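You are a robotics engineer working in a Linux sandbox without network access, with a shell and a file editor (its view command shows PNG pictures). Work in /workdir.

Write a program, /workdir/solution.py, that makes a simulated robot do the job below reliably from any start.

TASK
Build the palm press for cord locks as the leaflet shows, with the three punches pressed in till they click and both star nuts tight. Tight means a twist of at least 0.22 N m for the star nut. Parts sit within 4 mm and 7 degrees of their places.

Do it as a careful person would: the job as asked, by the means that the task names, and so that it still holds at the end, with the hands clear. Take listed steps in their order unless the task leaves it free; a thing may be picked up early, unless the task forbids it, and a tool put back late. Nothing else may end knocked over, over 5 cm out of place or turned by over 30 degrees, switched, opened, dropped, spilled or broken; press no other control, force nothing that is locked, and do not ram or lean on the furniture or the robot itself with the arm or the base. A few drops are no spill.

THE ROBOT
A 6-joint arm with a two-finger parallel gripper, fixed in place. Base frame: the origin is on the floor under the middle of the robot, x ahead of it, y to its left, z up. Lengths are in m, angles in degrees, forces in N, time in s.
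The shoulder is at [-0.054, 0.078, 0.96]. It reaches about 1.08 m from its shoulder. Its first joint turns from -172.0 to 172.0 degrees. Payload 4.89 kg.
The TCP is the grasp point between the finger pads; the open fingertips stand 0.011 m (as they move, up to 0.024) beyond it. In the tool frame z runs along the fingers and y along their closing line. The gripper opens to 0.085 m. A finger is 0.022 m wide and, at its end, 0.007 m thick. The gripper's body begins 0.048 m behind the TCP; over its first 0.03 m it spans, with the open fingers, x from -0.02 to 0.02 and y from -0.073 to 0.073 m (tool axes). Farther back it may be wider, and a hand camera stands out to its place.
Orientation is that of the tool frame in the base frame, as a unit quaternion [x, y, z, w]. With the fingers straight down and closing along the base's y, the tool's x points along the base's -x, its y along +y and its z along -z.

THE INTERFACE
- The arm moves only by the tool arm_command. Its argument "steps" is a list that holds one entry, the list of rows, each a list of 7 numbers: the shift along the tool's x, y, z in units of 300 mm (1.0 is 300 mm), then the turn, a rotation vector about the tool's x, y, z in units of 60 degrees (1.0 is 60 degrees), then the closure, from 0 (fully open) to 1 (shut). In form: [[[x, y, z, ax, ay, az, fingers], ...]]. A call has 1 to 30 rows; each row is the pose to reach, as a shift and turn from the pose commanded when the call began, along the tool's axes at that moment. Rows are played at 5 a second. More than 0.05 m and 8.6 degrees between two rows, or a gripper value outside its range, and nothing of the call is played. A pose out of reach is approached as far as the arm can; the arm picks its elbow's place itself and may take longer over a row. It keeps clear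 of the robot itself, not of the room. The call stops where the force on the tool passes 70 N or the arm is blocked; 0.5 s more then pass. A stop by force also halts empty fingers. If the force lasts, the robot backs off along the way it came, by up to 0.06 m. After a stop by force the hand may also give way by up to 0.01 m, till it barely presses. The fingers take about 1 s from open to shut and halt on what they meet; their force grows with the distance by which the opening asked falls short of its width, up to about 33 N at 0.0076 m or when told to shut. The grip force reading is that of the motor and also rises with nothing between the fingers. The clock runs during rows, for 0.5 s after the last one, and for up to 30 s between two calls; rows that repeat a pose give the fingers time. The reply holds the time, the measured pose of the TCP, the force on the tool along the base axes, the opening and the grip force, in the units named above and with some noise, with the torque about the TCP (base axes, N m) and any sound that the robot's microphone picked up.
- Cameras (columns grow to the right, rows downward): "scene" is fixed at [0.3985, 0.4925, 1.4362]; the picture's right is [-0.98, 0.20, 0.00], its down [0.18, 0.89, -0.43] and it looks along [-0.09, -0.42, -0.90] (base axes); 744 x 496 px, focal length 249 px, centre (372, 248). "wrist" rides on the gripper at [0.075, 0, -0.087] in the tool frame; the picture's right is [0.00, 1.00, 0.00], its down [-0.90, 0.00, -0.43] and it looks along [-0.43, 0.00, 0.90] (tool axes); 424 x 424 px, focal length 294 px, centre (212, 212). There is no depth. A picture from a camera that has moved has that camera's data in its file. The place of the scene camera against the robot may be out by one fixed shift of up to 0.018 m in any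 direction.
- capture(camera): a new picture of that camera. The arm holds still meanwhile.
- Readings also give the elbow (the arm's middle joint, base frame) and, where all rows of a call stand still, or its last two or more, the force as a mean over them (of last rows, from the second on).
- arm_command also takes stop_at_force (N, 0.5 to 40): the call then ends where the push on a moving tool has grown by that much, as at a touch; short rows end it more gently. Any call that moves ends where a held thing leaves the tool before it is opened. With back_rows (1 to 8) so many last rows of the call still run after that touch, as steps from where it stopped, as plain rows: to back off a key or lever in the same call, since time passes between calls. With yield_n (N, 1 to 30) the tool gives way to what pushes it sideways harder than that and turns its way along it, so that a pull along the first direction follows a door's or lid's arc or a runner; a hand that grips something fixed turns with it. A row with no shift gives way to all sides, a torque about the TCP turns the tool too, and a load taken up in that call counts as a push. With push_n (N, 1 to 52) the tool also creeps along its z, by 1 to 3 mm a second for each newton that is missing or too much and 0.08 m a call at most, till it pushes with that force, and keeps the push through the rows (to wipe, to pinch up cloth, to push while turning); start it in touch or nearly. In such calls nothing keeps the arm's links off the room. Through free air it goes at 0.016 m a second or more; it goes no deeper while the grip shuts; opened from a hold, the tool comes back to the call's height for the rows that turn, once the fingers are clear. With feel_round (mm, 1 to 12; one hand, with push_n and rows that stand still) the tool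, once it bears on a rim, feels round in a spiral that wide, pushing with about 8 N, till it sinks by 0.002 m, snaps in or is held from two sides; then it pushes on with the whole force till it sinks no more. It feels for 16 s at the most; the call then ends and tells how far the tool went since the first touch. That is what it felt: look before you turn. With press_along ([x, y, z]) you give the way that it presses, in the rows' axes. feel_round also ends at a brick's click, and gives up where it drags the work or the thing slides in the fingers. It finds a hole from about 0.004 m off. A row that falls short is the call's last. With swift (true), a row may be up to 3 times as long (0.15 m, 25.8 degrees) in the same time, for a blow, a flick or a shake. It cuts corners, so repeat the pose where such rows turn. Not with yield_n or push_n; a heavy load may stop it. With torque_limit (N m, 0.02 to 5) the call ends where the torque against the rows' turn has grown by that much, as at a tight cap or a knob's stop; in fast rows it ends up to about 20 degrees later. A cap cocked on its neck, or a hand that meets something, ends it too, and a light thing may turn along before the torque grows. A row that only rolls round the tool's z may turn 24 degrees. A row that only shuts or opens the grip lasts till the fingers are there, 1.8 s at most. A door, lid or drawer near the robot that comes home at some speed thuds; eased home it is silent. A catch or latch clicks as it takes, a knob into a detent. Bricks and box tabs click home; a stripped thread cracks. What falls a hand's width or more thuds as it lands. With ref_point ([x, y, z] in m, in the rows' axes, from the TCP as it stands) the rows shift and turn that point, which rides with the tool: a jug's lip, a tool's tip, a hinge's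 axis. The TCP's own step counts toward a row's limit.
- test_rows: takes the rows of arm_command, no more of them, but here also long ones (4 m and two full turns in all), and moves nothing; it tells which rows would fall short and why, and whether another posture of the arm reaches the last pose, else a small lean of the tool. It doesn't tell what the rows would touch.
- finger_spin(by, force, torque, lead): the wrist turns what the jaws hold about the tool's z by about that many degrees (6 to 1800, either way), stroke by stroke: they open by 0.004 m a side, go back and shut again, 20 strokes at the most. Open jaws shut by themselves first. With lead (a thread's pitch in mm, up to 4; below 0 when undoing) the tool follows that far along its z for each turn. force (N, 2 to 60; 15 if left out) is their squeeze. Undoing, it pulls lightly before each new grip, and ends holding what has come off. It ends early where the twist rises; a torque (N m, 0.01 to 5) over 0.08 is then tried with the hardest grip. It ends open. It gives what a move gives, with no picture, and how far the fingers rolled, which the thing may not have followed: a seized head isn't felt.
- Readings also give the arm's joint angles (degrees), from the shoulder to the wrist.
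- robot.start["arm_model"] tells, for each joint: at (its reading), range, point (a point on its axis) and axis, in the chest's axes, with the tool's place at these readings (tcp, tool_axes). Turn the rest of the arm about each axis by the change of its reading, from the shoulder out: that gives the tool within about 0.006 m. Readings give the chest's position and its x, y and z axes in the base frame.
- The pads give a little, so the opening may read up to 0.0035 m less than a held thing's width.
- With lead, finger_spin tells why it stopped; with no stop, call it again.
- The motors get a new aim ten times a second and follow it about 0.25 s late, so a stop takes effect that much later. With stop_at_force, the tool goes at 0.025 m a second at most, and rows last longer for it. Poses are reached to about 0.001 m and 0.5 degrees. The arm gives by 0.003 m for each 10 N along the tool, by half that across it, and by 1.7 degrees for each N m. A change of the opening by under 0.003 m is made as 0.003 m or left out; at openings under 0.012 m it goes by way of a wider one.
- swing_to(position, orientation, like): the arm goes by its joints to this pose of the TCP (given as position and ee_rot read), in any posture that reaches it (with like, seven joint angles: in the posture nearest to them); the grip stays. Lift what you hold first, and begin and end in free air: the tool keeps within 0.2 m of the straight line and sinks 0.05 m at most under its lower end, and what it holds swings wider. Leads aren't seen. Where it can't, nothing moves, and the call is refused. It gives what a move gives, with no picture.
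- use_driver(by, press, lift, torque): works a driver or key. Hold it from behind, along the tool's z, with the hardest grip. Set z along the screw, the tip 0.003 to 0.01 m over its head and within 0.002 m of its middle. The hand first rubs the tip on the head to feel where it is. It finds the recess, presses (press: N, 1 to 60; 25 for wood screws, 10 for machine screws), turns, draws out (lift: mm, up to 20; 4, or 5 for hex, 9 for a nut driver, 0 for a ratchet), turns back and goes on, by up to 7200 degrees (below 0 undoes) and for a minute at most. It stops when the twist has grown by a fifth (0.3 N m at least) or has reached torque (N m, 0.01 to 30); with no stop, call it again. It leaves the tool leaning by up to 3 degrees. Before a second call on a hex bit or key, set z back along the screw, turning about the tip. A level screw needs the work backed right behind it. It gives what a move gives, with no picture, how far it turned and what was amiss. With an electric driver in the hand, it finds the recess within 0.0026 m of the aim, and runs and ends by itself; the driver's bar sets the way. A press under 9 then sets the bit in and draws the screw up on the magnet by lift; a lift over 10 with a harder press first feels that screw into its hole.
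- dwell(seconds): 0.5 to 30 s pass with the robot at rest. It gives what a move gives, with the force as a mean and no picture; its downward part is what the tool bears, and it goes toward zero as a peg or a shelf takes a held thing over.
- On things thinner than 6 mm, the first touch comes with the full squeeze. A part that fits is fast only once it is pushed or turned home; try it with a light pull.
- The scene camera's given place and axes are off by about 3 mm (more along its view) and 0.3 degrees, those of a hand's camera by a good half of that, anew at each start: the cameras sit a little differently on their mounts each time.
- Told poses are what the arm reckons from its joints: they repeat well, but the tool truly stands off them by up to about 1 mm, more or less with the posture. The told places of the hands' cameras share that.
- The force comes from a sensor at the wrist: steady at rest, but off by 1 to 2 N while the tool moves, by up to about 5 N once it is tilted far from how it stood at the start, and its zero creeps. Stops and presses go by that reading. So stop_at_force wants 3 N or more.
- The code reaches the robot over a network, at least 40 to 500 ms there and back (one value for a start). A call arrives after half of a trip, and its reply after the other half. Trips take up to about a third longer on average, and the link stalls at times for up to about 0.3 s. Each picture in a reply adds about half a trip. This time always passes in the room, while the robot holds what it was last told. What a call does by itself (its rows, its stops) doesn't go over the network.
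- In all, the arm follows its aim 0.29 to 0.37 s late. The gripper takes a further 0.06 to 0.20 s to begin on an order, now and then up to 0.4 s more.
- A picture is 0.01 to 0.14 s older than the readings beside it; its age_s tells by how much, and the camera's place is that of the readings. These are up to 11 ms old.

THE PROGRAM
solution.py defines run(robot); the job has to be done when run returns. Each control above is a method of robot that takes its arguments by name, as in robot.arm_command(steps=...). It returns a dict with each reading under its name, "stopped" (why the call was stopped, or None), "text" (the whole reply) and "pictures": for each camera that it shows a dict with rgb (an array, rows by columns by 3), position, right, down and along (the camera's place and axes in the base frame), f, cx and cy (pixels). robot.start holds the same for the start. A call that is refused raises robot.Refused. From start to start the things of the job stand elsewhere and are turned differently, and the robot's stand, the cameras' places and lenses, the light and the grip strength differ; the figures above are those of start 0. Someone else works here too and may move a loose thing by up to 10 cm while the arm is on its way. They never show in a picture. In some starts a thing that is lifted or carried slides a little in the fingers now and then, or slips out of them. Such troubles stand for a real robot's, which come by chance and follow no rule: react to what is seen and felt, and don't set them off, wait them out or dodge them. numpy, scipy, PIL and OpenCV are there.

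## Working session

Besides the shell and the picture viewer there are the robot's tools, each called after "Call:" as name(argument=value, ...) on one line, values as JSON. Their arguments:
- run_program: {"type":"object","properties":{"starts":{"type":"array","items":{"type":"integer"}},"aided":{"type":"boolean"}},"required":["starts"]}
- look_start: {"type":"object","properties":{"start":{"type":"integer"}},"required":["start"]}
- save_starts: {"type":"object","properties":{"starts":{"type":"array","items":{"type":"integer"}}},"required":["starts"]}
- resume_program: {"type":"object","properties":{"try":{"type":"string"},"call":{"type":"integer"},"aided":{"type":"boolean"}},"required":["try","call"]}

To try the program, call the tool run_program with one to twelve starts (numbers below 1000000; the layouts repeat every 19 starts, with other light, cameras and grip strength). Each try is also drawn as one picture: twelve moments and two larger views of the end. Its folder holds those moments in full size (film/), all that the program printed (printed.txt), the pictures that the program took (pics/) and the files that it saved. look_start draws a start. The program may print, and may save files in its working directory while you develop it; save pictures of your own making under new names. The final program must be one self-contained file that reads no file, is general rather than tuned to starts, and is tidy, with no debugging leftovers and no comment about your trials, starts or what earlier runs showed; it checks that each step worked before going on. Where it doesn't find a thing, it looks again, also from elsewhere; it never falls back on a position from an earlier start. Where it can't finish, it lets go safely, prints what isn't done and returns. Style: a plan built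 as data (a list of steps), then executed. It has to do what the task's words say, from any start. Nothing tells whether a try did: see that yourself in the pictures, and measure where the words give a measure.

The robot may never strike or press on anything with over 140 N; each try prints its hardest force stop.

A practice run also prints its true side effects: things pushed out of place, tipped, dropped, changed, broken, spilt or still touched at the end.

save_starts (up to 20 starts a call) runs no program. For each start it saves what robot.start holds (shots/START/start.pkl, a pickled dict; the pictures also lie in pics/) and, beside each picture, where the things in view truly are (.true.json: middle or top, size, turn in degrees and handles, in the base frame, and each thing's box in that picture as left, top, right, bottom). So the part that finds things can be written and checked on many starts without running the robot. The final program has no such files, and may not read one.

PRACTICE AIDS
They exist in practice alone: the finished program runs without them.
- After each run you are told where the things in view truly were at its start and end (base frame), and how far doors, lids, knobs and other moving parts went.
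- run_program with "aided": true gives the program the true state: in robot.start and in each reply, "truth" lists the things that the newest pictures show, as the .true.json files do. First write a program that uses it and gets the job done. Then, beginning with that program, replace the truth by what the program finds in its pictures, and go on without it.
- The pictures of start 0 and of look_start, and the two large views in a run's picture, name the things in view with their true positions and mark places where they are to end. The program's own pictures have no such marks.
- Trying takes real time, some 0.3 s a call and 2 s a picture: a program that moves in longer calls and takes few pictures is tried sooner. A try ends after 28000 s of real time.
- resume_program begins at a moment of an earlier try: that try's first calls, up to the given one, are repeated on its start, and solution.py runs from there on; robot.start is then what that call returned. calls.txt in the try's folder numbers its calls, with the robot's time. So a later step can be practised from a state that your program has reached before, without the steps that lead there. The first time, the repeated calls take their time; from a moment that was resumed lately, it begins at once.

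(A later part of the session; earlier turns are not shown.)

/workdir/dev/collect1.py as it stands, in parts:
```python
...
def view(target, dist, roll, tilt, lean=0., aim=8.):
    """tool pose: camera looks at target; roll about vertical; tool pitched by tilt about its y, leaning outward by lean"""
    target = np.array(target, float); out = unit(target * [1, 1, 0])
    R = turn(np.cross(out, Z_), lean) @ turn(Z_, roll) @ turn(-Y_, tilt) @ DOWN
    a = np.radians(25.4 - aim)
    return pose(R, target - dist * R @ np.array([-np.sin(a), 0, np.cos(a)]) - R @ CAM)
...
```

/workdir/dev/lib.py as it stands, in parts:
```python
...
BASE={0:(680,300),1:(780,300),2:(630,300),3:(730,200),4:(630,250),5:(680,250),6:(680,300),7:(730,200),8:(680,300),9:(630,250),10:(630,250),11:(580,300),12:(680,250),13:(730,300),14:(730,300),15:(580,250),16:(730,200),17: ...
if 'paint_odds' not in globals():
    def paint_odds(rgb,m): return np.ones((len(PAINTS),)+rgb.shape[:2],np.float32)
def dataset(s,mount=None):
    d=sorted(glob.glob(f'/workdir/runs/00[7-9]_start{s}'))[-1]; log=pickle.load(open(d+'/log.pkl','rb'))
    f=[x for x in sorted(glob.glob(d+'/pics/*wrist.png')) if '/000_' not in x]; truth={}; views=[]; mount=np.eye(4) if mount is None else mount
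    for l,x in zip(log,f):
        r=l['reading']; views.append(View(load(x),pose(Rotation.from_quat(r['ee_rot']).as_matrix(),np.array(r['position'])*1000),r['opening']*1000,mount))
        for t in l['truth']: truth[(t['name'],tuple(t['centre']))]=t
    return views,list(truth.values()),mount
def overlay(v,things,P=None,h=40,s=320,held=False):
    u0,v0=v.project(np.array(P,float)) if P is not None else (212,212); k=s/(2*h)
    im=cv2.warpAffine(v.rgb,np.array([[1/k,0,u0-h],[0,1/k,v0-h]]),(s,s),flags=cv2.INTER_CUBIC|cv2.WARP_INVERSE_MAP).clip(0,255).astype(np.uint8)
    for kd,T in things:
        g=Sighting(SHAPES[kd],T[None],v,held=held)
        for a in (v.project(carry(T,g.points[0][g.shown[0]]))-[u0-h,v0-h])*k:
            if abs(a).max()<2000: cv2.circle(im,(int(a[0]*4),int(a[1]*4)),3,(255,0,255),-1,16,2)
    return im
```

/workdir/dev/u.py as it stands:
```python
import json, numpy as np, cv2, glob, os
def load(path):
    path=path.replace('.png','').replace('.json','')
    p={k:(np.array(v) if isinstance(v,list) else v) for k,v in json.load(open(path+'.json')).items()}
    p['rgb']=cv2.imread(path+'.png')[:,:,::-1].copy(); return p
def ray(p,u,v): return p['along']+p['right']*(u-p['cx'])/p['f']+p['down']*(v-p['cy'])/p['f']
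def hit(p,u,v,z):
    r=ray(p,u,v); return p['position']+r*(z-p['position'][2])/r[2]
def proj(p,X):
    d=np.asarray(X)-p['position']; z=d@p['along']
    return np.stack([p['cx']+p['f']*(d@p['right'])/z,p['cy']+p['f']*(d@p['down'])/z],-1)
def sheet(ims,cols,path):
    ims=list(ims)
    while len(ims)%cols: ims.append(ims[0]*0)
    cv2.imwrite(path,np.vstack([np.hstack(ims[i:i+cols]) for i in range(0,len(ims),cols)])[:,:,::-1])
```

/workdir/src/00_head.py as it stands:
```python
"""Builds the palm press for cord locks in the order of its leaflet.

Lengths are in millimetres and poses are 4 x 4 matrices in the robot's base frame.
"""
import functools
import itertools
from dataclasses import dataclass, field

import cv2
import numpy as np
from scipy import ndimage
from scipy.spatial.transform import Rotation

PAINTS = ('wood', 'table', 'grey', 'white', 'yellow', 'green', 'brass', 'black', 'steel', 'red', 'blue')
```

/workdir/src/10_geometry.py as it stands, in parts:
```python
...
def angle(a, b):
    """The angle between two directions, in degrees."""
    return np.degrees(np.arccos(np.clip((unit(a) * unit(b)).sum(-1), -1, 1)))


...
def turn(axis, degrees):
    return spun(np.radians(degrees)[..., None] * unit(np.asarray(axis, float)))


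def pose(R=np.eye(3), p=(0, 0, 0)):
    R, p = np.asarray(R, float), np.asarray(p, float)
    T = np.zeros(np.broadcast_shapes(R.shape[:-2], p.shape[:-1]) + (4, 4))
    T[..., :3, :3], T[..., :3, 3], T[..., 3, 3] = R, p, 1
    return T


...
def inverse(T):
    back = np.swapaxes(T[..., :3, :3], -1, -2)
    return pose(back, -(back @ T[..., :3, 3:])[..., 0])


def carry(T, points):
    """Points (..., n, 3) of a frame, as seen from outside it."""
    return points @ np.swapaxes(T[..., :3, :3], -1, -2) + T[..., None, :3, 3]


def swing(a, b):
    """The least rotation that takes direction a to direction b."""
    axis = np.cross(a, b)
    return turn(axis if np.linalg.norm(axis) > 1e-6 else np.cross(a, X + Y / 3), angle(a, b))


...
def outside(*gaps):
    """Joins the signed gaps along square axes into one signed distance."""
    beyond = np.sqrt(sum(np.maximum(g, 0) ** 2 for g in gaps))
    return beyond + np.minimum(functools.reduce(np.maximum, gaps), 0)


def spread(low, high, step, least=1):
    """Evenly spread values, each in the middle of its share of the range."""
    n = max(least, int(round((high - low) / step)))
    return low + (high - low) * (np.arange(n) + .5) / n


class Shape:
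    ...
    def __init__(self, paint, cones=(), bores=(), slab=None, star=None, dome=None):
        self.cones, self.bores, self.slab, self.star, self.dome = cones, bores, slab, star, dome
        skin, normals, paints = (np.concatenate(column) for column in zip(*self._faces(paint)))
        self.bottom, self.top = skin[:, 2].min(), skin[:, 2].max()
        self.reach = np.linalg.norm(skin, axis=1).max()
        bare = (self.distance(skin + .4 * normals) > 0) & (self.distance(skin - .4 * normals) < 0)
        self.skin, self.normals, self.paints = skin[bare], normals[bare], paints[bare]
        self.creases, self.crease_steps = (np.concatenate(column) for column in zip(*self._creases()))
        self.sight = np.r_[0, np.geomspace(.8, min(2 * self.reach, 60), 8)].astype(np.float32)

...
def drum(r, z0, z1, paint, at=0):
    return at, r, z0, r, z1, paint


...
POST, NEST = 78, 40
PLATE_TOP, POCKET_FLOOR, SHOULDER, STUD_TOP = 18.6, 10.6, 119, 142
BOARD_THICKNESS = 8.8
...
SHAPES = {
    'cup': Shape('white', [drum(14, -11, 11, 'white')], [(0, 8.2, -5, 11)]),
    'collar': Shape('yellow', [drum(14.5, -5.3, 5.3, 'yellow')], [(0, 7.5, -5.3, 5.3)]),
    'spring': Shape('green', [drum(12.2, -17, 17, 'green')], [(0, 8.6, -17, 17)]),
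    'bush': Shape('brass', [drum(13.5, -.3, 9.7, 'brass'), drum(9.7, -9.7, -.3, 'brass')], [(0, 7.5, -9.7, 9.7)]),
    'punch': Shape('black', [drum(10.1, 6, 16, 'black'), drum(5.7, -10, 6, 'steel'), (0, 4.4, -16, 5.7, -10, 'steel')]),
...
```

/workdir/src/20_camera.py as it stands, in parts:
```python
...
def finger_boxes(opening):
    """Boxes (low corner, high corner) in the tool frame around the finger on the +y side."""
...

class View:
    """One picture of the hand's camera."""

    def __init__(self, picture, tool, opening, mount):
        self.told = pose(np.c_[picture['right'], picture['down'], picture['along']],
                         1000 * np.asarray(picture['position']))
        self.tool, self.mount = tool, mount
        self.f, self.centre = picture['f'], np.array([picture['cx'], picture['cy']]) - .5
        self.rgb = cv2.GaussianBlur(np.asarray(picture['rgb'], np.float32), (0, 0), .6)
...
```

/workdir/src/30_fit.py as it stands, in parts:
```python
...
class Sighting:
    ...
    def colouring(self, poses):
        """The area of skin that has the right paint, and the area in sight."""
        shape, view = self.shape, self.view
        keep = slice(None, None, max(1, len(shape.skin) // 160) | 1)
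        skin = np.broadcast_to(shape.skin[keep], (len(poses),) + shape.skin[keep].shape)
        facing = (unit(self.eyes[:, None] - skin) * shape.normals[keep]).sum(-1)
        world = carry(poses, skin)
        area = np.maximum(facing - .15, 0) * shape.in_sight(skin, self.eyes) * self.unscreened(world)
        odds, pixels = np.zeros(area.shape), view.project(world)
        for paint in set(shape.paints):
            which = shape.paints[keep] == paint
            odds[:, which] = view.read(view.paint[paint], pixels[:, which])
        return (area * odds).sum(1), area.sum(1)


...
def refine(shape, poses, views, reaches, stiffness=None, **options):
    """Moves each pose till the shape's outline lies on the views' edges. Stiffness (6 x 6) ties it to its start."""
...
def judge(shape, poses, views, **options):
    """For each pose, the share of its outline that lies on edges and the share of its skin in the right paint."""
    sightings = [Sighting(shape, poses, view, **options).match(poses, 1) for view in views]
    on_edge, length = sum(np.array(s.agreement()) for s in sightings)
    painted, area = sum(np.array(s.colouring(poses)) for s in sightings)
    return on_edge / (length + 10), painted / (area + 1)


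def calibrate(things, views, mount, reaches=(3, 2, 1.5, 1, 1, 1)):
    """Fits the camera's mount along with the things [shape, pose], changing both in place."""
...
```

```bash
cd /workdir && python3 - <<'E'
s=open('src/00_head.py').read()
i=s.index("PAINTS = ")
s=s[:i]+'''# The shades of each paint, as (share, means, spreads) of log(red / green), log(blue / green) and log brightness,
# each less that of the board's wood in the same light.
SHADES = {
    'wood': [(.55, .01, -.03, -.01, .025, .045, .13), (.4, -.03, .06, .03, .035, .05, .1),
             (.05, .02, -.03, -.5, .04, .06, .3)],
    'table': [(.95, -.35, .19, -.51, .03, .035, .1), (.05, -.34, .2, -.9, .04, .04, .22)],
    'grey': [(.84, -.24, .32, .07, .03, .035, .16), (.16, -.15, .23, -.83, .05, .06, .24)],
    'white': [(.67, -.16, .22, .39, .035, .045, .18), (.33, -.12, .17, -.28, .05, .05, .28)],
    'yellow': [(.48, -.01, -.71, .17, .035, .14, .13), (.32, -.11, -.35, .22, .05, .18, .1),
               (.2, .07, -1.04, -.4, .045, .22, .27)],
    'green': [(.58, -.88, -.24, -.61, .14, .07, .28), (.42, -.76, -.15, -.14, .1, .06, .18)],
    'brass': [(.48, .04, -.44, -.1, .035, .07, .23), (.33, -.12, -.1, .27, .045, .18, .13),
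              (.19, .2, -.73, -.85, .07, .2, .21)],
    'black': [(.78, -.2, .31, -.64, .035, .05, .36), (.12, .02, 0, -1.46, .07, .11, .3),
              (.1, -.34, .25, -1.78, .1, .07, .3)],
    'steel': [(.68, -.18, .28, -.04, .04, .05, .4), (.32, .01, .07, -.41, .1, .12, .2)],
    'red': [(.64, .53, .21, .03, .15, .04, .14), (.36, .9, .13, -.43, .16, .08, .28)],
    'blue': [(.57, -.57, .66, -.24, .09, .06, .37), (.43, -.42, .55, .03, .06, .06, .13)],
}
PAINTS = tuple(SHADES)
'''
open('src/00_head.py','w').write(s)

s=open('src/20_camera.py').read()
i=s.index('class View:')
s=s[:i]+'''class Camera:
    """What is learnt about the hand's camera: the error of its mount and its colour cast."""

    HUES = np.arange(-.6, .6, .01)
    USUAL_WOOD = np.array([.16, -.25, 5.05])

    def __init__(self):
        self.mount = np.eye(4)
        self.hues_seen = np.zeros((len(self.HUES) - 1,) * 2)

    def wood_hue(self, colours):
        """The hue of the wood: that which best accounts for both the wood and the table in all pictures so far."""
        self.hues_seen += np.histogram2d(colours[:, 0], colours[:, 1], [self.HUES] * 2)[0]
        seen = np.sqrt(ndimage.gaussian_filter(self.hues_seen, 3))
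        hues = np.stack(np.meshgrid(*[self.HUES[:-1] + .005] * 2, indexing='ij'), -1)
        usual = np.exp(-.5 * ((hues - self.USUAL_WOOD[:2]) ** 2).sum(-1) / .18 ** 2)
        merit = usual * (seen + ndimage.shift(seen, -100 * np.array(SHADES['table'][0][1:3]), order=0))
        return hues.reshape(-1, 2)[merit.argmax()]

    def paint_odds(self, rgb, usable):
        """For each paint, how well (0 to 255) each pixel goes with it."""
        log = np.log(rgb + 4)
        colour = np.stack([log[..., 0] - log[..., 1], log[..., 2] - log[..., 1], log.mean(-1)])
        colour[:2] -= self.wood_hue(colour[:, usable > 0].T)[:, None, None].astype(np.float32)
        coarse = colour[:, ::4, ::4]
        table = np.array(SHADES['table'][0][1:4])
        on_wood, on_table = (np.hypot(coarse[0] - hue[0], .7 * (coarse[1] - hue[1])) < .07 for hue in (0 * table, table))
        ground = (on_wood | on_table) & (usable[::4, ::4] > 0)
        light = coarse[2] - on_table * table[2]
        level = np.median(np.r_[light[ground], np.full(200, self.USUAL_WOOD[2])])
        ground = (ground & (abs(light - level) < .7)).astype(float)
        light = level + cv2.GaussianBlur(ground * (light - level), (0, 0), 7) / (cv2.GaussianBlur(ground, (0, 0), 7) + .02)
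        colour[2] -= cv2.resize(light, rgb.shape[1::-1])
        likely = np.zeros((len(PAINTS),) + rgb.shape[:2], np.float32)
        for layer, shades in zip(likely, SHADES.values()):
            for share, *shade in shades:
                near = 6 / (6 + sum(((c - mean) / width) ** 2 for c, mean, width in zip(colour, shade, shade[3:])))
                layer += float(share / np.prod(shade[3:])) * (near * near) ** 2 * np.sqrt(near)
        likely[:2] *= 10
        rivals = likely[:2].sum(0) + .3 * likely[2:].sum(0) + .05
        likely[:2] /= rivals
        likely[2:] /= rivals + .7 * likely[2:]
        return (255 * likely).astype(np.uint8)


class View:
    """One picture of the hand's camera."""

    def __init__(self, picture, tool, opening, camera):
        self.told = pose(np.c_[picture['right'], picture['down'], picture['along']],
                         1000 * np.asarray(picture['position']))
        self.tool, self.camera = tool, camera
        self.f, self.centre = picture['f'], np.array([picture['cx'], picture['cy']]) - .5
        rgb = cv2.GaussianBlur(np.asarray(picture['rgb'], np.float32), (0, 0), .6)
        self.image = 255 * (rgb / 255) ** .7
        self.whole = np.pad(np.ones(np.array(rgb.shape[:2]) - 6, np.uint8), 3)
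        self.past_hand = self.whole.copy()
        for box, side in itertools.product(finger_boxes(opening), (1, -1)):
            corners = np.array(list(itertools.product(*zip(*box)))) * [1, side, 1]
            hull = cv2.convexHull(np.round(self.project(carry(tool, corners))).astype(np.int32))
            cv2.fillConvexPoly(self.past_hand, hull, 0)
        self.past_hand = cv2.erode(self.past_hand, np.ones((9, 9)), borderValue=1)
        self.paint = camera.paint_odds(rgb, self.past_hand)

    @property
    def frame(self):
        """The camera's pose, with the error of its mount taken out."""
        return self.told @ self.camera.mount

    @property
    def eye(self):
        return self.frame[:3, 3]

    def project(self, points):
        frame = self.frame
        q = (points - frame[:3, 3]) @ frame[:3, :3]
        return q[..., :2] * self.f / np.maximum(q[..., 2:], 5) + self.centre

    def read(self, layer, pixels):
        """A layer's values at the pixels, zero outside the picture."""
        flat = pixels.astype(np.float32).reshape(-1, 2)
        rows = np.concatenate([flat, np.zeros((256 - len(flat) % 256, 2), np.float32)]).reshape(-1, 256, 2)
        values = cv2.remap(layer, rows, None, cv2.INTER_LINEAR)
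        return values.reshape(-1, *layer.shape[2:])[:len(flat)].reshape(pixels.shape[:-1] + layer.shape[2:])

    def shows(self, points):
        return self.read(self.past_hand, self.project(points)) > 0
'''
open('src/20_camera.py','w').write(s)
s=open('src/30_fit.py').read()
s=s.replace("odds[:, which] = view.read(view.paint[paint], pixels[:, which])","odds[:, which] = view.read(view.paint[paint], pixels[:, which]) / 255")
open('src/30_fit.py','w').write(s)
s=open('dev/lib.py').read()
s=s.replace("""if 'paint_odds' not in globals():
    def paint_odds(rgb,m): return np.ones((len(PAINTS),)+rgb.shape[:2],np.float32)
""","").replace("mount=np.eye(4) if mount is None else mount","cam=Camera(); cam.mount=mount=np.eye(4) if mount is None else mount").replace("r['opening']*1000,mount))","r['opening']*1000,cam))").replace("cv2.warpAffine(v.rgb,","cv2.warpAffine(255*(v.image/255)**(1/.7),")
s+='''
PAL=np.array([(200,160,110),(40,90,70),(120,140,170),(255,255,255),(255,230,0),(0,255,0),(255,130,0),(0,0,0),(255,0,255),(255,0,0),(0,60,255)],np.uint8)
def plain(v): return (255*(v.image/255)**(1/.7)).clip(0,255).astype(np.uint8)
def painted(v): return PAL[v.paint.argmax(0)]//(2-v.past_hand[...,None])
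'''
open('dev/lib.py','w').write(s)
E
rm dev/mask*.pkl; cd dev; export OMP_NUM_THREADS=1 OPENBLAS_NUM_THREADS=1; python3 -c "
from lib import *
ims=[];ims2=[]
for s,k in ((32,0),(32,2),(24,5),(28,3)):
    t=time.time(); v,_,_=dataset(s); print((time.time()-t)/17); ims.append(plain(v[k])); ims2.append(painted(v[k]))
sheet(ims+ims2,4,'../view/a.png')
"
```

```text
0.03779745101928711
0.03807223544401281
0.03570489322437959
0.03413999781889074
```

View /workdir/view/a.png

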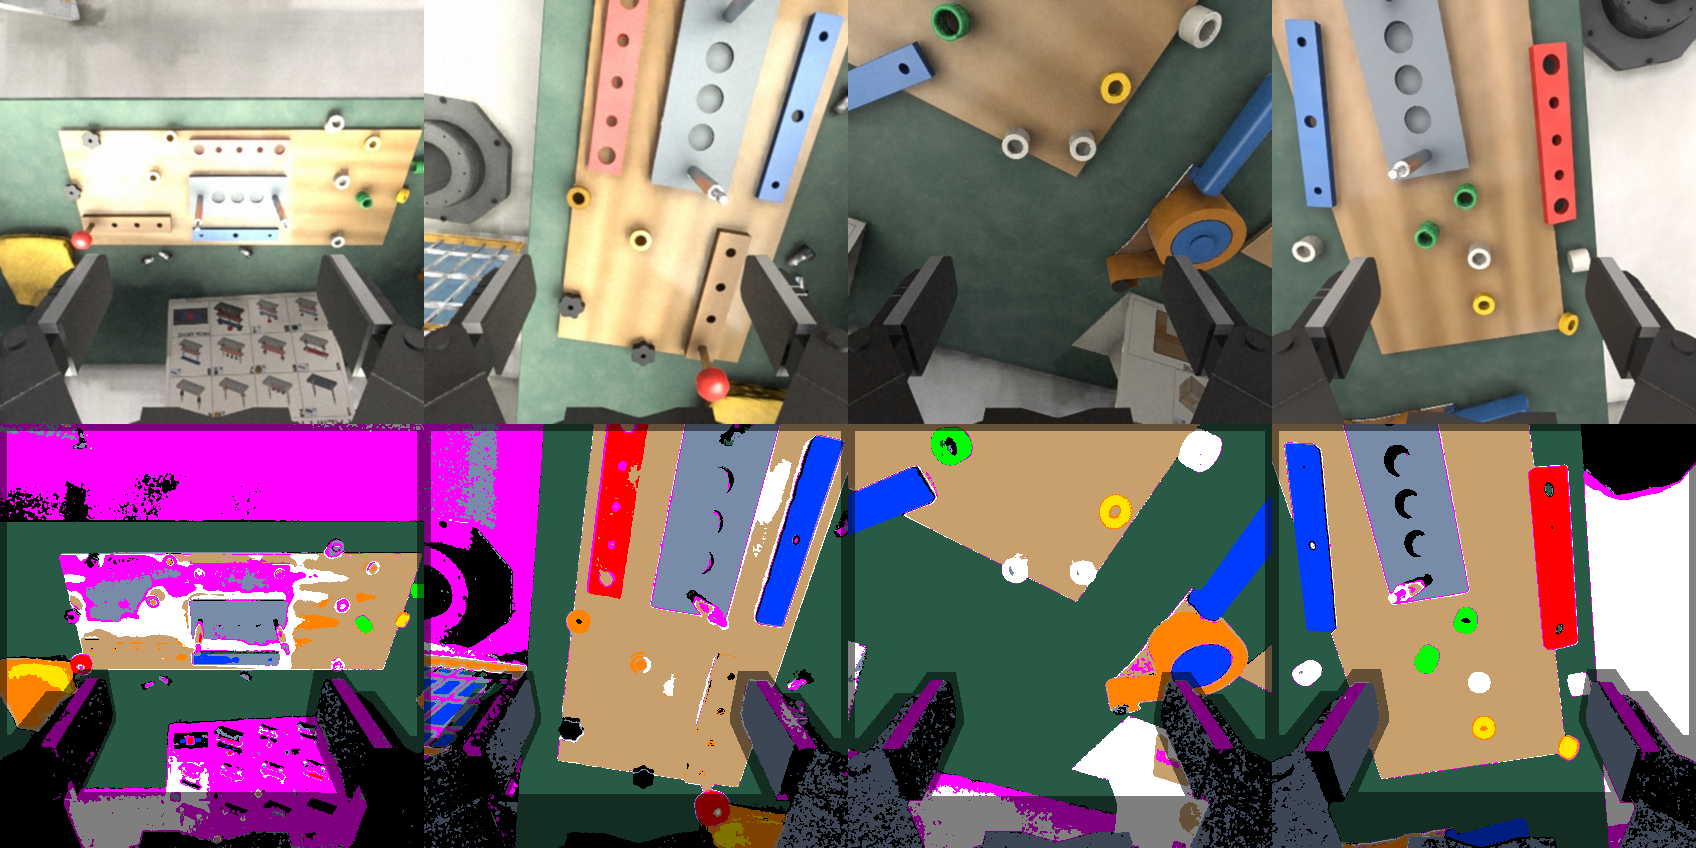

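```bash
cd /workdir && cat > src/50_scene.py <<'E'


# ---------------------------------------------------------------- the scene

KIT = {'ram': 1, 'bridge': 1, 'rod': 1, 'spring': 2, 'cup': 3, 'collar': 2, 'bush': 2, 'nut': 2, 'punch': 3}
BARS = ('ram', 'bridge')
REVERSIBLE = ('collar', 'spring', 'ram', 'bridge')
RACK_ON_BOARD = pose(p=(-245, -70, 0))


@dataclass(eq=False)
class Thing:
    kind: str
    pose: np.ndarray
    merit: float = 1.
    built: bool = False

    @property
    def shape(self):
        return SHAPES[self.kind]

    @property
    def middle(self):
        return self.pose[:3, 3]

    @property
    def axis(self):
        return self.pose[:3, 2]

    @property
    def skin(self):
        return carry(self.pose, self.shape.skin)

    def distance(self, points, within=25):
        """The distance of points from the thing, or `within` where they are clearly farther."""
        skin = self.skin
        low, high = skin.min(0) - within, skin.max(0) + within
        result = np.full(points.shape[:-1], within, np.float32)
        near = functools.reduce(np.logical_and, ((points[..., k] > low[k]) & (points[..., k] < high[k]) for k in range(3)))
        if near.any():
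            result[near] = self.shape.distance(carry(inverse(self.pose).astype(np.float32), points[near]))
        return result


class Scene:
    """The board with its rack and base, the parts that were found, and the room that other things take."""

    CELL = 8.
    SPAN = 640.

    def __init__(self, board, rack, base):
        self.board, self.rack, self.base = board, rack, base
        self.parts = []
        self.centre = board.middle - Z * BOARD_THICKNESS
        self.on_table = self.clutter = None

    @property
    def table(self):
        return self.board.middle[2] - BOARD_THICKNESS

    def things(self, but=()):
        return [thing for thing in (self.board, self.rack, self.base, *self.parts) if thing not in but]

    def distance(self, points, but=(), radii=0.):
        """The gap between balls and the nearest known thing, up to about 20 mm."""
        within = 20 + np.max(radii)
        low, high = (extreme(points.reshape(-1, 3), axis=0) for extreme in (np.min, np.max))
        gap = points[..., 2] - self.table
        for thing in self.things(but):
            if np.linalg.norm(np.clip(thing.middle, low, high) - thing.middle) < thing.shape.reach + within:
                gap = np.minimum(gap, thing.distance(points, within))
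        return np.minimum(gap - radii, 20)

    def _cells(self, points):
        cells = np.round((points - self.centre + [self.SPAN, self.SPAN, 0]) / self.CELL).astype(int)
        return tuple(np.moveaxis(np.clip(cells, 0, np.array(self.clutter.shape) - 1), -1, 0))

    def clutter_distance(self, points):
        return self.clutter[self._cells(points)]

    def over_table(self, points):
        return self.on_table[self._cells(points)[:2]]

    def carve(self, views):
        """Maps the other things: what stands where no view sees through to the table or the board."""
        ground = grid(self.centre, self.SPAN, self.CELL)
        levels = np.arange(40) * self.CELL
        clear = np.zeros(ground.shape[:2] + levels.shape, bool)
        for view in views:
            bare = ((view.paint[0] > 128) | (view.paint[1] > 128)) * view.past_hand
            bare = cv2.erode(bare, np.ones((3, 3)))
            for k, level in enumerate(levels[levels < view.eye[2] - self.table - 40]):
                clear[..., k] |= view.read(bare, view.project(ground + Z * (level + 2))) > 0
        green = gather(views, ground)[PAINTS.index('table')] > .6
        patches, count = ndimage.label(ndimage.binary_opening(green, iterations=2))
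        green = np.isin(patches, np.nonzero(np.bincount(patches.ravel())[1:] > 150)[0] + 1)
        hull = cv2.convexHull(np.argwhere(green)[:, ::-1].astype(np.int32))
        self.on_table = cv2.fillConvexPoly(np.zeros(green.shape, np.uint8), hull, 1) > 0
        known = np.min([self.distance(ground + Z * level) for level in (14, 24)], 0) < 12
        taken = ndimage.binary_opening(~clear[..., 0] & self.on_table & ~known, np.ones((3, 3)))
        solid = np.logical_and.accumulate(~clear, -1) & taken[..., None]
        solid[0, 0, -1] = True
        self.clutter = (ndimage.distance_transform_edt(~solid) - .5).astype(np.float32) * self.CELL


def grid(centre, span, step):
    """A level square of points."""
    line = np.arange(-span, span + 1, step)
    return (np.stack(np.meshgrid(line, line, [0], indexing='ij'), -1)[:, :, 0] + centre).astype(np.float32)


def gather(views, points):
    """For each paint, its mean odds at the points over the views that show them."""
    total, weight = 0, 1e-3
    for view in views:
        pixels = view.project(points)
        share = view.read(view.past_hand, pixels) * np.float32(300 / (view.eye[2] - points[0, 0, 2])) ** 2
        total, weight = total + share * np.array([view.read(layer, pixels) for layer in view.paint]), weight + share
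    return total / weight / 255
E
cat > src/55_find.py <<'E'


# ---------------------------------------------------------------- finding things

def blobs(odds, points, shape, radius, count):
    """The places (contrast, point, yaw) where a map looks most like a shape's slab, or else like a disc."""
    step = points[1, 0, 0] - points[0, 0, 0]
    half = shape.slab[:2] if shape.slab else (radius,)
    rim = 12 + max(half) / 12
    around = grid(np.zeros(3), step * np.ceil((np.linalg.norm(half) + rim) / step), step)
    yaws = np.arange(0, 180, 6. if shape.slab else 180.)
    contrast = []
    for yaw in yaws:
        local = abs(around @ turn(Z, yaw))
        gap = outside(local[..., 0] - half[0], local[..., 1] - half[1]) if shape.slab else np.hypot(
            local[..., 0], local[..., 1]) - radius
        inner, outer = gap < 0, (gap > 4) & (gap < rim)
        contrast.append(cv2.filter2D(odds.astype(np.float32), -1, inner / inner.sum() - .8 * outer / outer.sum()))
    best, which = np.max(contrast, 0), np.argmax(contrast, 0)
    tops = np.argwhere((best == ndimage.maximum_filter(best, 2 * int(min(half) / step * .6) + 1)) & (best > .1))
    return sorted(((best[i, j], points[i, j], yaws[which[i, j]]) for i, j in tops), key=lambda top: -top[0])[:count]


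def attitudes(kind, yaw=0):
    """Rotations that cover all the ways in which a part may lie."""
    if kind in BARS:
        return np.array([turn(Z, yaw) @ turn(X, roll) for roll in (0, -20, 20, 90)])
    tilts = [0, 27, 55, 80, 100, 125, 153, 180][:4 if kind in REVERSIBLE else None]
    return np.array([turn(Z, bearing) @ turn(Y, tilt) @ turn(Z, spin) for tilt in tilts
                     for bearing in spread(0, 360, 28 / (np.sin(np.radians(tilt)) + 1e-3))
                     for spin in ((0, 30) if kind == 'nut' else (0,))])


def nearest_views(views, point, count=4):
    return sorted((view for view in views if view.shows(point)), key=lambda view: np.linalg.norm(view.eye - point))[:count]


def best_fit(kind, poses, views, scene, but=()):
    """Refines guesses at a part's pose, and gives the one that goes best with the views and rests on something."""
    shape = SHAPES[kind]
    screens = [(thing.shape, thing.pose) for thing in scene.things(but) if thing.built]
    for reaches, keep in (((7, 5, 4), 14), ((3, 2, 1.5, 1), 4), ((1.5, 1, 1, 1), 1)):
        poses = refine(shape, poses, views, reaches, screens=screens)
        share, length, painted = judge(shape, poses, views, screens=screens)
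        gap = abs(scene.distance(carry(poses, shape.skin[::2]), but).min(1))
        merit = share * np.minimum(1, .25 + painted) / (1 + (np.maximum(gap - 1, 0) / reaches[-1] / 4) ** 2)
        best = np.argsort(-merit * length ** .4)[:keep]
        poses, merit = poses[best], merit[best]
    if kind in REVERSIBLE and poses[0, 2, 2] < 0:
        poses = poses @ pose(turn(X, 180))
    return Thing(kind, poses[0], merit[0])


def overlap(a, b):
    """The share of the smaller thing's skin that lies well inside the other."""
    a, b = sorted((a, b), key=lambda thing: thing.shape.reach)
    inside = b.shape.distance(carry(inverse(b.pose), a.skin), solid=not b.shape.slab) < -1
    return max(inside.mean(), float(np.linalg.norm(a.middle - b.middle) < 7))


def find_parts(wanted, views, scene, centre, span, heights=(18,)):
    """Looks in a square of the table for the wanted numbers of parts, and adds those it finds to the scene."""
    maps = [(points, gather(views, points)) for points in (
        grid([*centre[:2], scene.table + height], span, 4) for height in {*heights, *[84] * bool(wanted.get('rod'))})]
    found = []
    for kind, count in wanted.items():
        shape = SHAPES[kind]
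        marked = shape.paints == PAINTS.index(shape.paint)
        mark, radius = shape.skin[marked].mean(0), np.hypot(*shape.skin[marked].T[:2]).max()
        places = [place for points, odds in maps if kind == 'rod' or points[0, 0, 2] - scene.table - 84
                  for place in blobs(odds[PAINTS.index(shape.paint)] * scene.over_table(points), points, shape, radius, 40)
                  if all(part.distance(place[1]) > 3 for part in scene.parts if part.shape.paint == shape.paint)]
        places = sorted(places, key=lambda place: -place[0])[:(2 + count + 5 * (shape.paint == 'black')) * 2]
        for _, point, yaw in places:
            near = nearest_views(views, point)
            if len(near) > 1:
                turns = attitudes(kind, yaw)
                found.append(best_fit(kind, pose(turns, point - turns @ mark), near, scene))
    wanted = dict(wanted)
    for part in sorted(found, key=lambda part: -part.merit):
        if part.merit > LEAST_MERIT and wanted[part.kind] and all(overlap(part, other) < .08 for other in scene.parts):
            scene.parts.append(part)
            wanted[part.kind] -= 1
    return found


def find_board(views):
    """Finds the board as a patch that is not table, then the base in its middle and the rack at one end."""
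    points = grid([600, 0, USUAL_TABLE + BOARD_THICKNESS], 900, 10)
    seen = np.any([view.shows(points) for view in views], 0)
    odds = np.where(seen, 1 - gather(views, points)[PAINTS.index('table')], .5)
    for _, point, yaw in blobs(odds, points, SHAPES['board'], 0, 3):
        ray = (point - views[0].eye) / (point - views[0].eye)[2]
        guesses = np.array([pose(turn(Z, yaw), point + ray * rise) for rise in range(-60, 61, 15)])
        level = np.diag([0, 0, 0, 1e8, 1e8, 0])
        boards = refine(SHAPES['board'], guesses, views, (30, 20, 12, 8, 5, 3), level)
        bases = refine(SHAPES['base'], boards, views, (8, 5, 3, 2), level)
        share = judge(SHAPES['base'], bases, views)[0]
        if share.max() > .3:
            base = bases[share.argmax()]
            ways = np.array([base, base @ pose(turn(Z, 180))])
            racks = refine(SHAPES['rack'], ways @ RACK_ON_BOARD, views, (6, 4, 3, 2), level + np.diag([0, 0, 99, 0, 0, 0]))
            way = judge(SHAPES['rack'], racks, views)[0].argmax()
            return Scene(Thing('board', ways[way].copy()), Thing('rack', racks[way]), Thing('base', ways[way], built=True))
E
python3 - <<'E'
s=open('/workdir/src/30_fit.py').read()
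s=s.replace('''"""For each pose, the share of its outline that lies on edges and the share of its skin in the right paint."""''','''"""For each pose: the share of its outline on edges, that outline's length, the share of skin in the right paint."""''').replace("return on_edge / (length + 10), painted / (area + 1)","return on_edge / (length + 10), length, painted / (area + 1)")
open('/workdir/src/30_fit.py','w').write(s)
s=open('/workdir/src/10_geometry.py').read()
s=s.replace("self.cones, self.bores, self.slab, self.star, self.dome = cones, bores, slab, star, dome","self.paint, self.cones, self.bores, self.slab, self.star, self.dome = paint, cones, bores, slab, star, dome")
s=s.replace("PLATE_TOP, POCKET_FLOOR, SHOULDER, STUD_TOP = 18.6, 10.6, 119, 142","PLATE_TOP, POCKET_FLOOR, SHOULDER, STUD_TOP = 18.3, 10.3, 118.5, 142")
s=s.replace("drum(12.2, -17, 17, 'green')], [(0, 8.6, -17, 17)]","drum(12.2, -17.7, 17.7, 'green')], [(0, 8.6, -17.7, 17.7)]")
open('/workdir/src/10_geometry.py','w').write(s)
s=open('/workdir/src/55_find.py').read()
s=s.replace("def blobs(","USUAL_TABLE = 750.\nLEAST_MERIT = .22\n\n\ndef blobs(",1)
open('/workdir/src/55_find.py','w').write(s)
E
cat > dev/tfind.py <<'E'
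from lib import *
def level_(scene,views,mount):
    calibrate([(t.shape,t.pose) for t in (scene.base,scene.rack)],views,mount,(5,4,3,2,1.5,1))
    B=scene.base.pose; scene.board.pose=pose(swing(B[:3,2],Z)@B[:3,:3],B[:3,3])
for s in map(int,sys.argv[1:]):
    t0=time.time(); views,truth,mount=dataset(s); lab,m0=pickle.load(open(f'lab{s}.pkl','rb'))
    scene=find_board(views[:1]+views[-1:]); e0=scene.base.middle-lab[0][1][:3,3]; t1=time.time()
    views=views[:9]; level_(scene,views[1:],mount); scene.carve(views); t2=time.time()
    found=find_parts(KIT,views,scene,scene.centre,520); t3=time.time(); out=[]; used=[]
    for k,T in lab[2:]:
        c=[p for p in scene.parts if p.kind==k and np.linalg.norm(p.middle-T[:3,3])<12]
        if not c: out.append(f'MISS {k} t{angle(T[:3,2],Z):.0f} {T[:3,3].round()} '+str([(p.kind,round(p.merit,2)) for p in found if np.linalg.norm(p.middle-T[:3,3])<15])); continue
        p=c[0]; used.append(p); a=angle(p.axis,T[:3,2]); a=min(a,180-a) if k in REVERSIBLE else a; d=np.linalg.norm(p.middle-T[:3,3])
        if d>2 or a>7 or p.merit<.35: out.append(f'{k} t{angle(T[:3,2],Z):.0f} d{d:.1f} a{a:.0f} m{p.merit:.2f}')
    out+=[f'+{p.kind} m{p.merit:.2f}' for p in scene.parts if p not in used and (p.kind!='nut' or p.merit<.4)]
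    false=max([(p.merit,p.kind) for p in found if all(np.linalg.norm(p.middle-q.middle)>22 for q in scene.parts)]+[(0,'')])
    print(s,f'{t1-t0:.0f}+{t2-t1:.0f}+{t3-t2:.0f}s',len(scene.parts),'e0',e0.round(),'dm',(mount[:3,3]-m0[:3,3]).round(1),f'false {false[0]:.2f} {false[1]}','; '.join(out),flush=True)
    pickle.dump(scene,open(f'scene{s}.pkl','wb'))
E
cd dev; export OMP_NUM_THREADS=1 OPENBLAS_NUM_THREADS=1; python3 tfind.py 19 20 21 & python3 tfind.py 22 31 32; wait
```

```text
19 1+0+14s 17 e0 [ 2.  0. -2.] dm [-0.1 -0.5  1.7] false 0.48 nut bridge t10 d2.3 a0 m0.90; cup t1 d2.2 a0 m0.79; cup t3 d2.3 a2 m0.79; cup t1 d1.0 a172 m0.49; collar t1 d2.2 a0 m0.76; spring t1 d11.7 a2 m0.34; bush t178 d3.9 a20 m0.51; collar t2 d2.0 a2 m0.83; spring t1 d8.7 a2 m0.36; MISS bush t1 [715.  -2. 758.] []; nut t0 d2.0 a1 m0.77; +bush m0.27
22 1+0+15s 17 e0 [ 1.  2. -0.] dm [ 0.2 -0.1  0.5] false 0.46 nut cup t1 d1.1 a180 m0.84; spring t1 d6.4 a0 m0.34; spring t2 d5.9 a1 m0.35; MISS punch t79 [879. 246. 750.] [('punch', np.float64(0.38))]; punch t79 d4.5 a32 m0.45; punch t79 d4.7 a31 m0.42; +punch m0.41
20 1+0+13s 17 e0 [-2.  1.  4.] dm [ 0.3  0.6 -0.4] false 0.44 nut cup t26 d0.2 a177 m0.84; cup t2 d7.3 a25 m0.39; spring t2 d6.4 a83 m0.35; spring t1 d9.3 a2 m0.29; MISS bush t2 [759. -45. 758.] []; rod t1 d2.2 a1 m0.66; MISS punch t3 [850.  30. 766.] []; +bush m0.31; +punch m0.28
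31 1+0+13s 17 e0 [-4.  0.  1.] dm [ 0.3 -1.9  0.2] false 0.41 nut ram t1 d2.1 a4 m0.66; collar t8 d2.7 a5 m0.73; spring t1 d9.1 a2 m0.36; MISS bush t179 [498.  23. 750.] []; collar t4 d4.0 a5 m0.68; spring t1 d8.7 a1 m0.36; rod t82 d5.8 a14 m0.43; punch t77 d2.4 a5 m0.41; punch t76 d0.9 a8 m0.53; +bush m0.30
21 1+0+11s 17 e0 [1. 1. 1.] dm [-0.1 -0.4  1.1] false 0.58 cup cup t1 d1.8 a179 m0.81; spring t1 d8.8 a2 m0.31; bush t4 d2.6 a4 m0.76; spring t1 d6.2 a81 m0.38; MISS bush t174 [447.  43. 750.] []; MISS punch t76 [742. 149. 758.] []; +bush m0.27; +punch m0.24
32 1+0+11s 15 e0 [-2.  2.  1.] dm [-0.  -0.3 -1.6] false 0.43 nut MISS cup t2 [695. 511. 760.] []; MISS cup t26 [583. 476. 757.] []; cup t2 d2.7 a0 m0.66; MISS collar t1 [620. 557. 755.] []; MISS spring t88 [668. 671. 752.] [('spring', np.float64(0.47)), ('spring', np.float64(0.52))]; MISS bush t1 [686. 128. 759.] []; collar t39 d3.8 a0 m0.69; bush t2 d2.5 a1 m0.51; rod t0 d2.7 a0 m0.68; MISS punch t79 [887. 327. 750.] [('punch', np.float64(0.37))]; punch t79 d5.4 a29 m0.38; punch t78 d3.6 a4 m0.45; +spring m0.52; +punch m0.39; +collar m0.29; +bush m0.27
```

```bash
cd /workdir/dev; cat > dbg.py <<'E'
from lib import *
# args: s:kind:n ...
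ims=[]
for a in sys.argv[1:]:
    s,kind,n=a.split(':'); s=int(s); lab,m0=pickle.load(open(f'lab{s}.pkl','rb')); views,_,_=dataset(s,m0); views=views[:9]; scene=pickle.load(open(f'scene{s}.pkl','rb'))
    T=[T for k,T in lab if k==kind][int(n)]; vs=nearest_views(views,T[:3,3]); c=[(p.kind,p.pose) for p in scene.parts if np.linalg.norm(p.middle-T[:3,3])<25]
    print(a,len(vs),[np.round(x,2) for x in judge(SHAPES[kind],T[None],vs)],[[np.round(x,2) for x in judge(SHAPES[k],P[None],vs)] for k,P in c])
    vs=(vs*4)[:3]; ims+=[overlay(v,[(kind,T)],T[:3,3],28,240) for v in vs]+[overlay(v,c,T[:3,3],28,240) for v in vs]
    v=vs[0]; u=v.project(T[:3,3]).astype(int); ims.append(cv2.resize(np.pad(painted(v),((28,28),(28,28),(0,0)))[u[1]:u[1]+56,u[0]:u[0]+56],(240,240),interpolation=0))
sheet(ims,7,'../view/a.png')
E
python3 dbg.py 22:spring:0 22:cup:0 19:bush:1 22:punch:0 22:punch:1 32:cup:0
```

```text
22:spring:0 3 [array([0.67]), array([623.48]), array([0.89])] [[array([0.59]), array([648.26]), array([0.85])]]
22:cup:0 3 [array([0.82]), array([682.]), array([0.88])] [[array([0.81]), array([681.92]), array([0.87])]]
19:bush:1 4 [array([0.8]), array([860.58]), array([0.66])] []
22:punch:0 4 [array([0.71]), array([593.45]), array([0.72])] []
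22:punch:1 4 [array([0.67]), array([536.51]), array([0.69])] [[array([0.48]), array([491.62]), array([0.65])], [array([0.45]), array([422.3]), array([0.64])]]
32:cup:0 3 [array([0.64]), array([675.8]), array([0.53])] []
```

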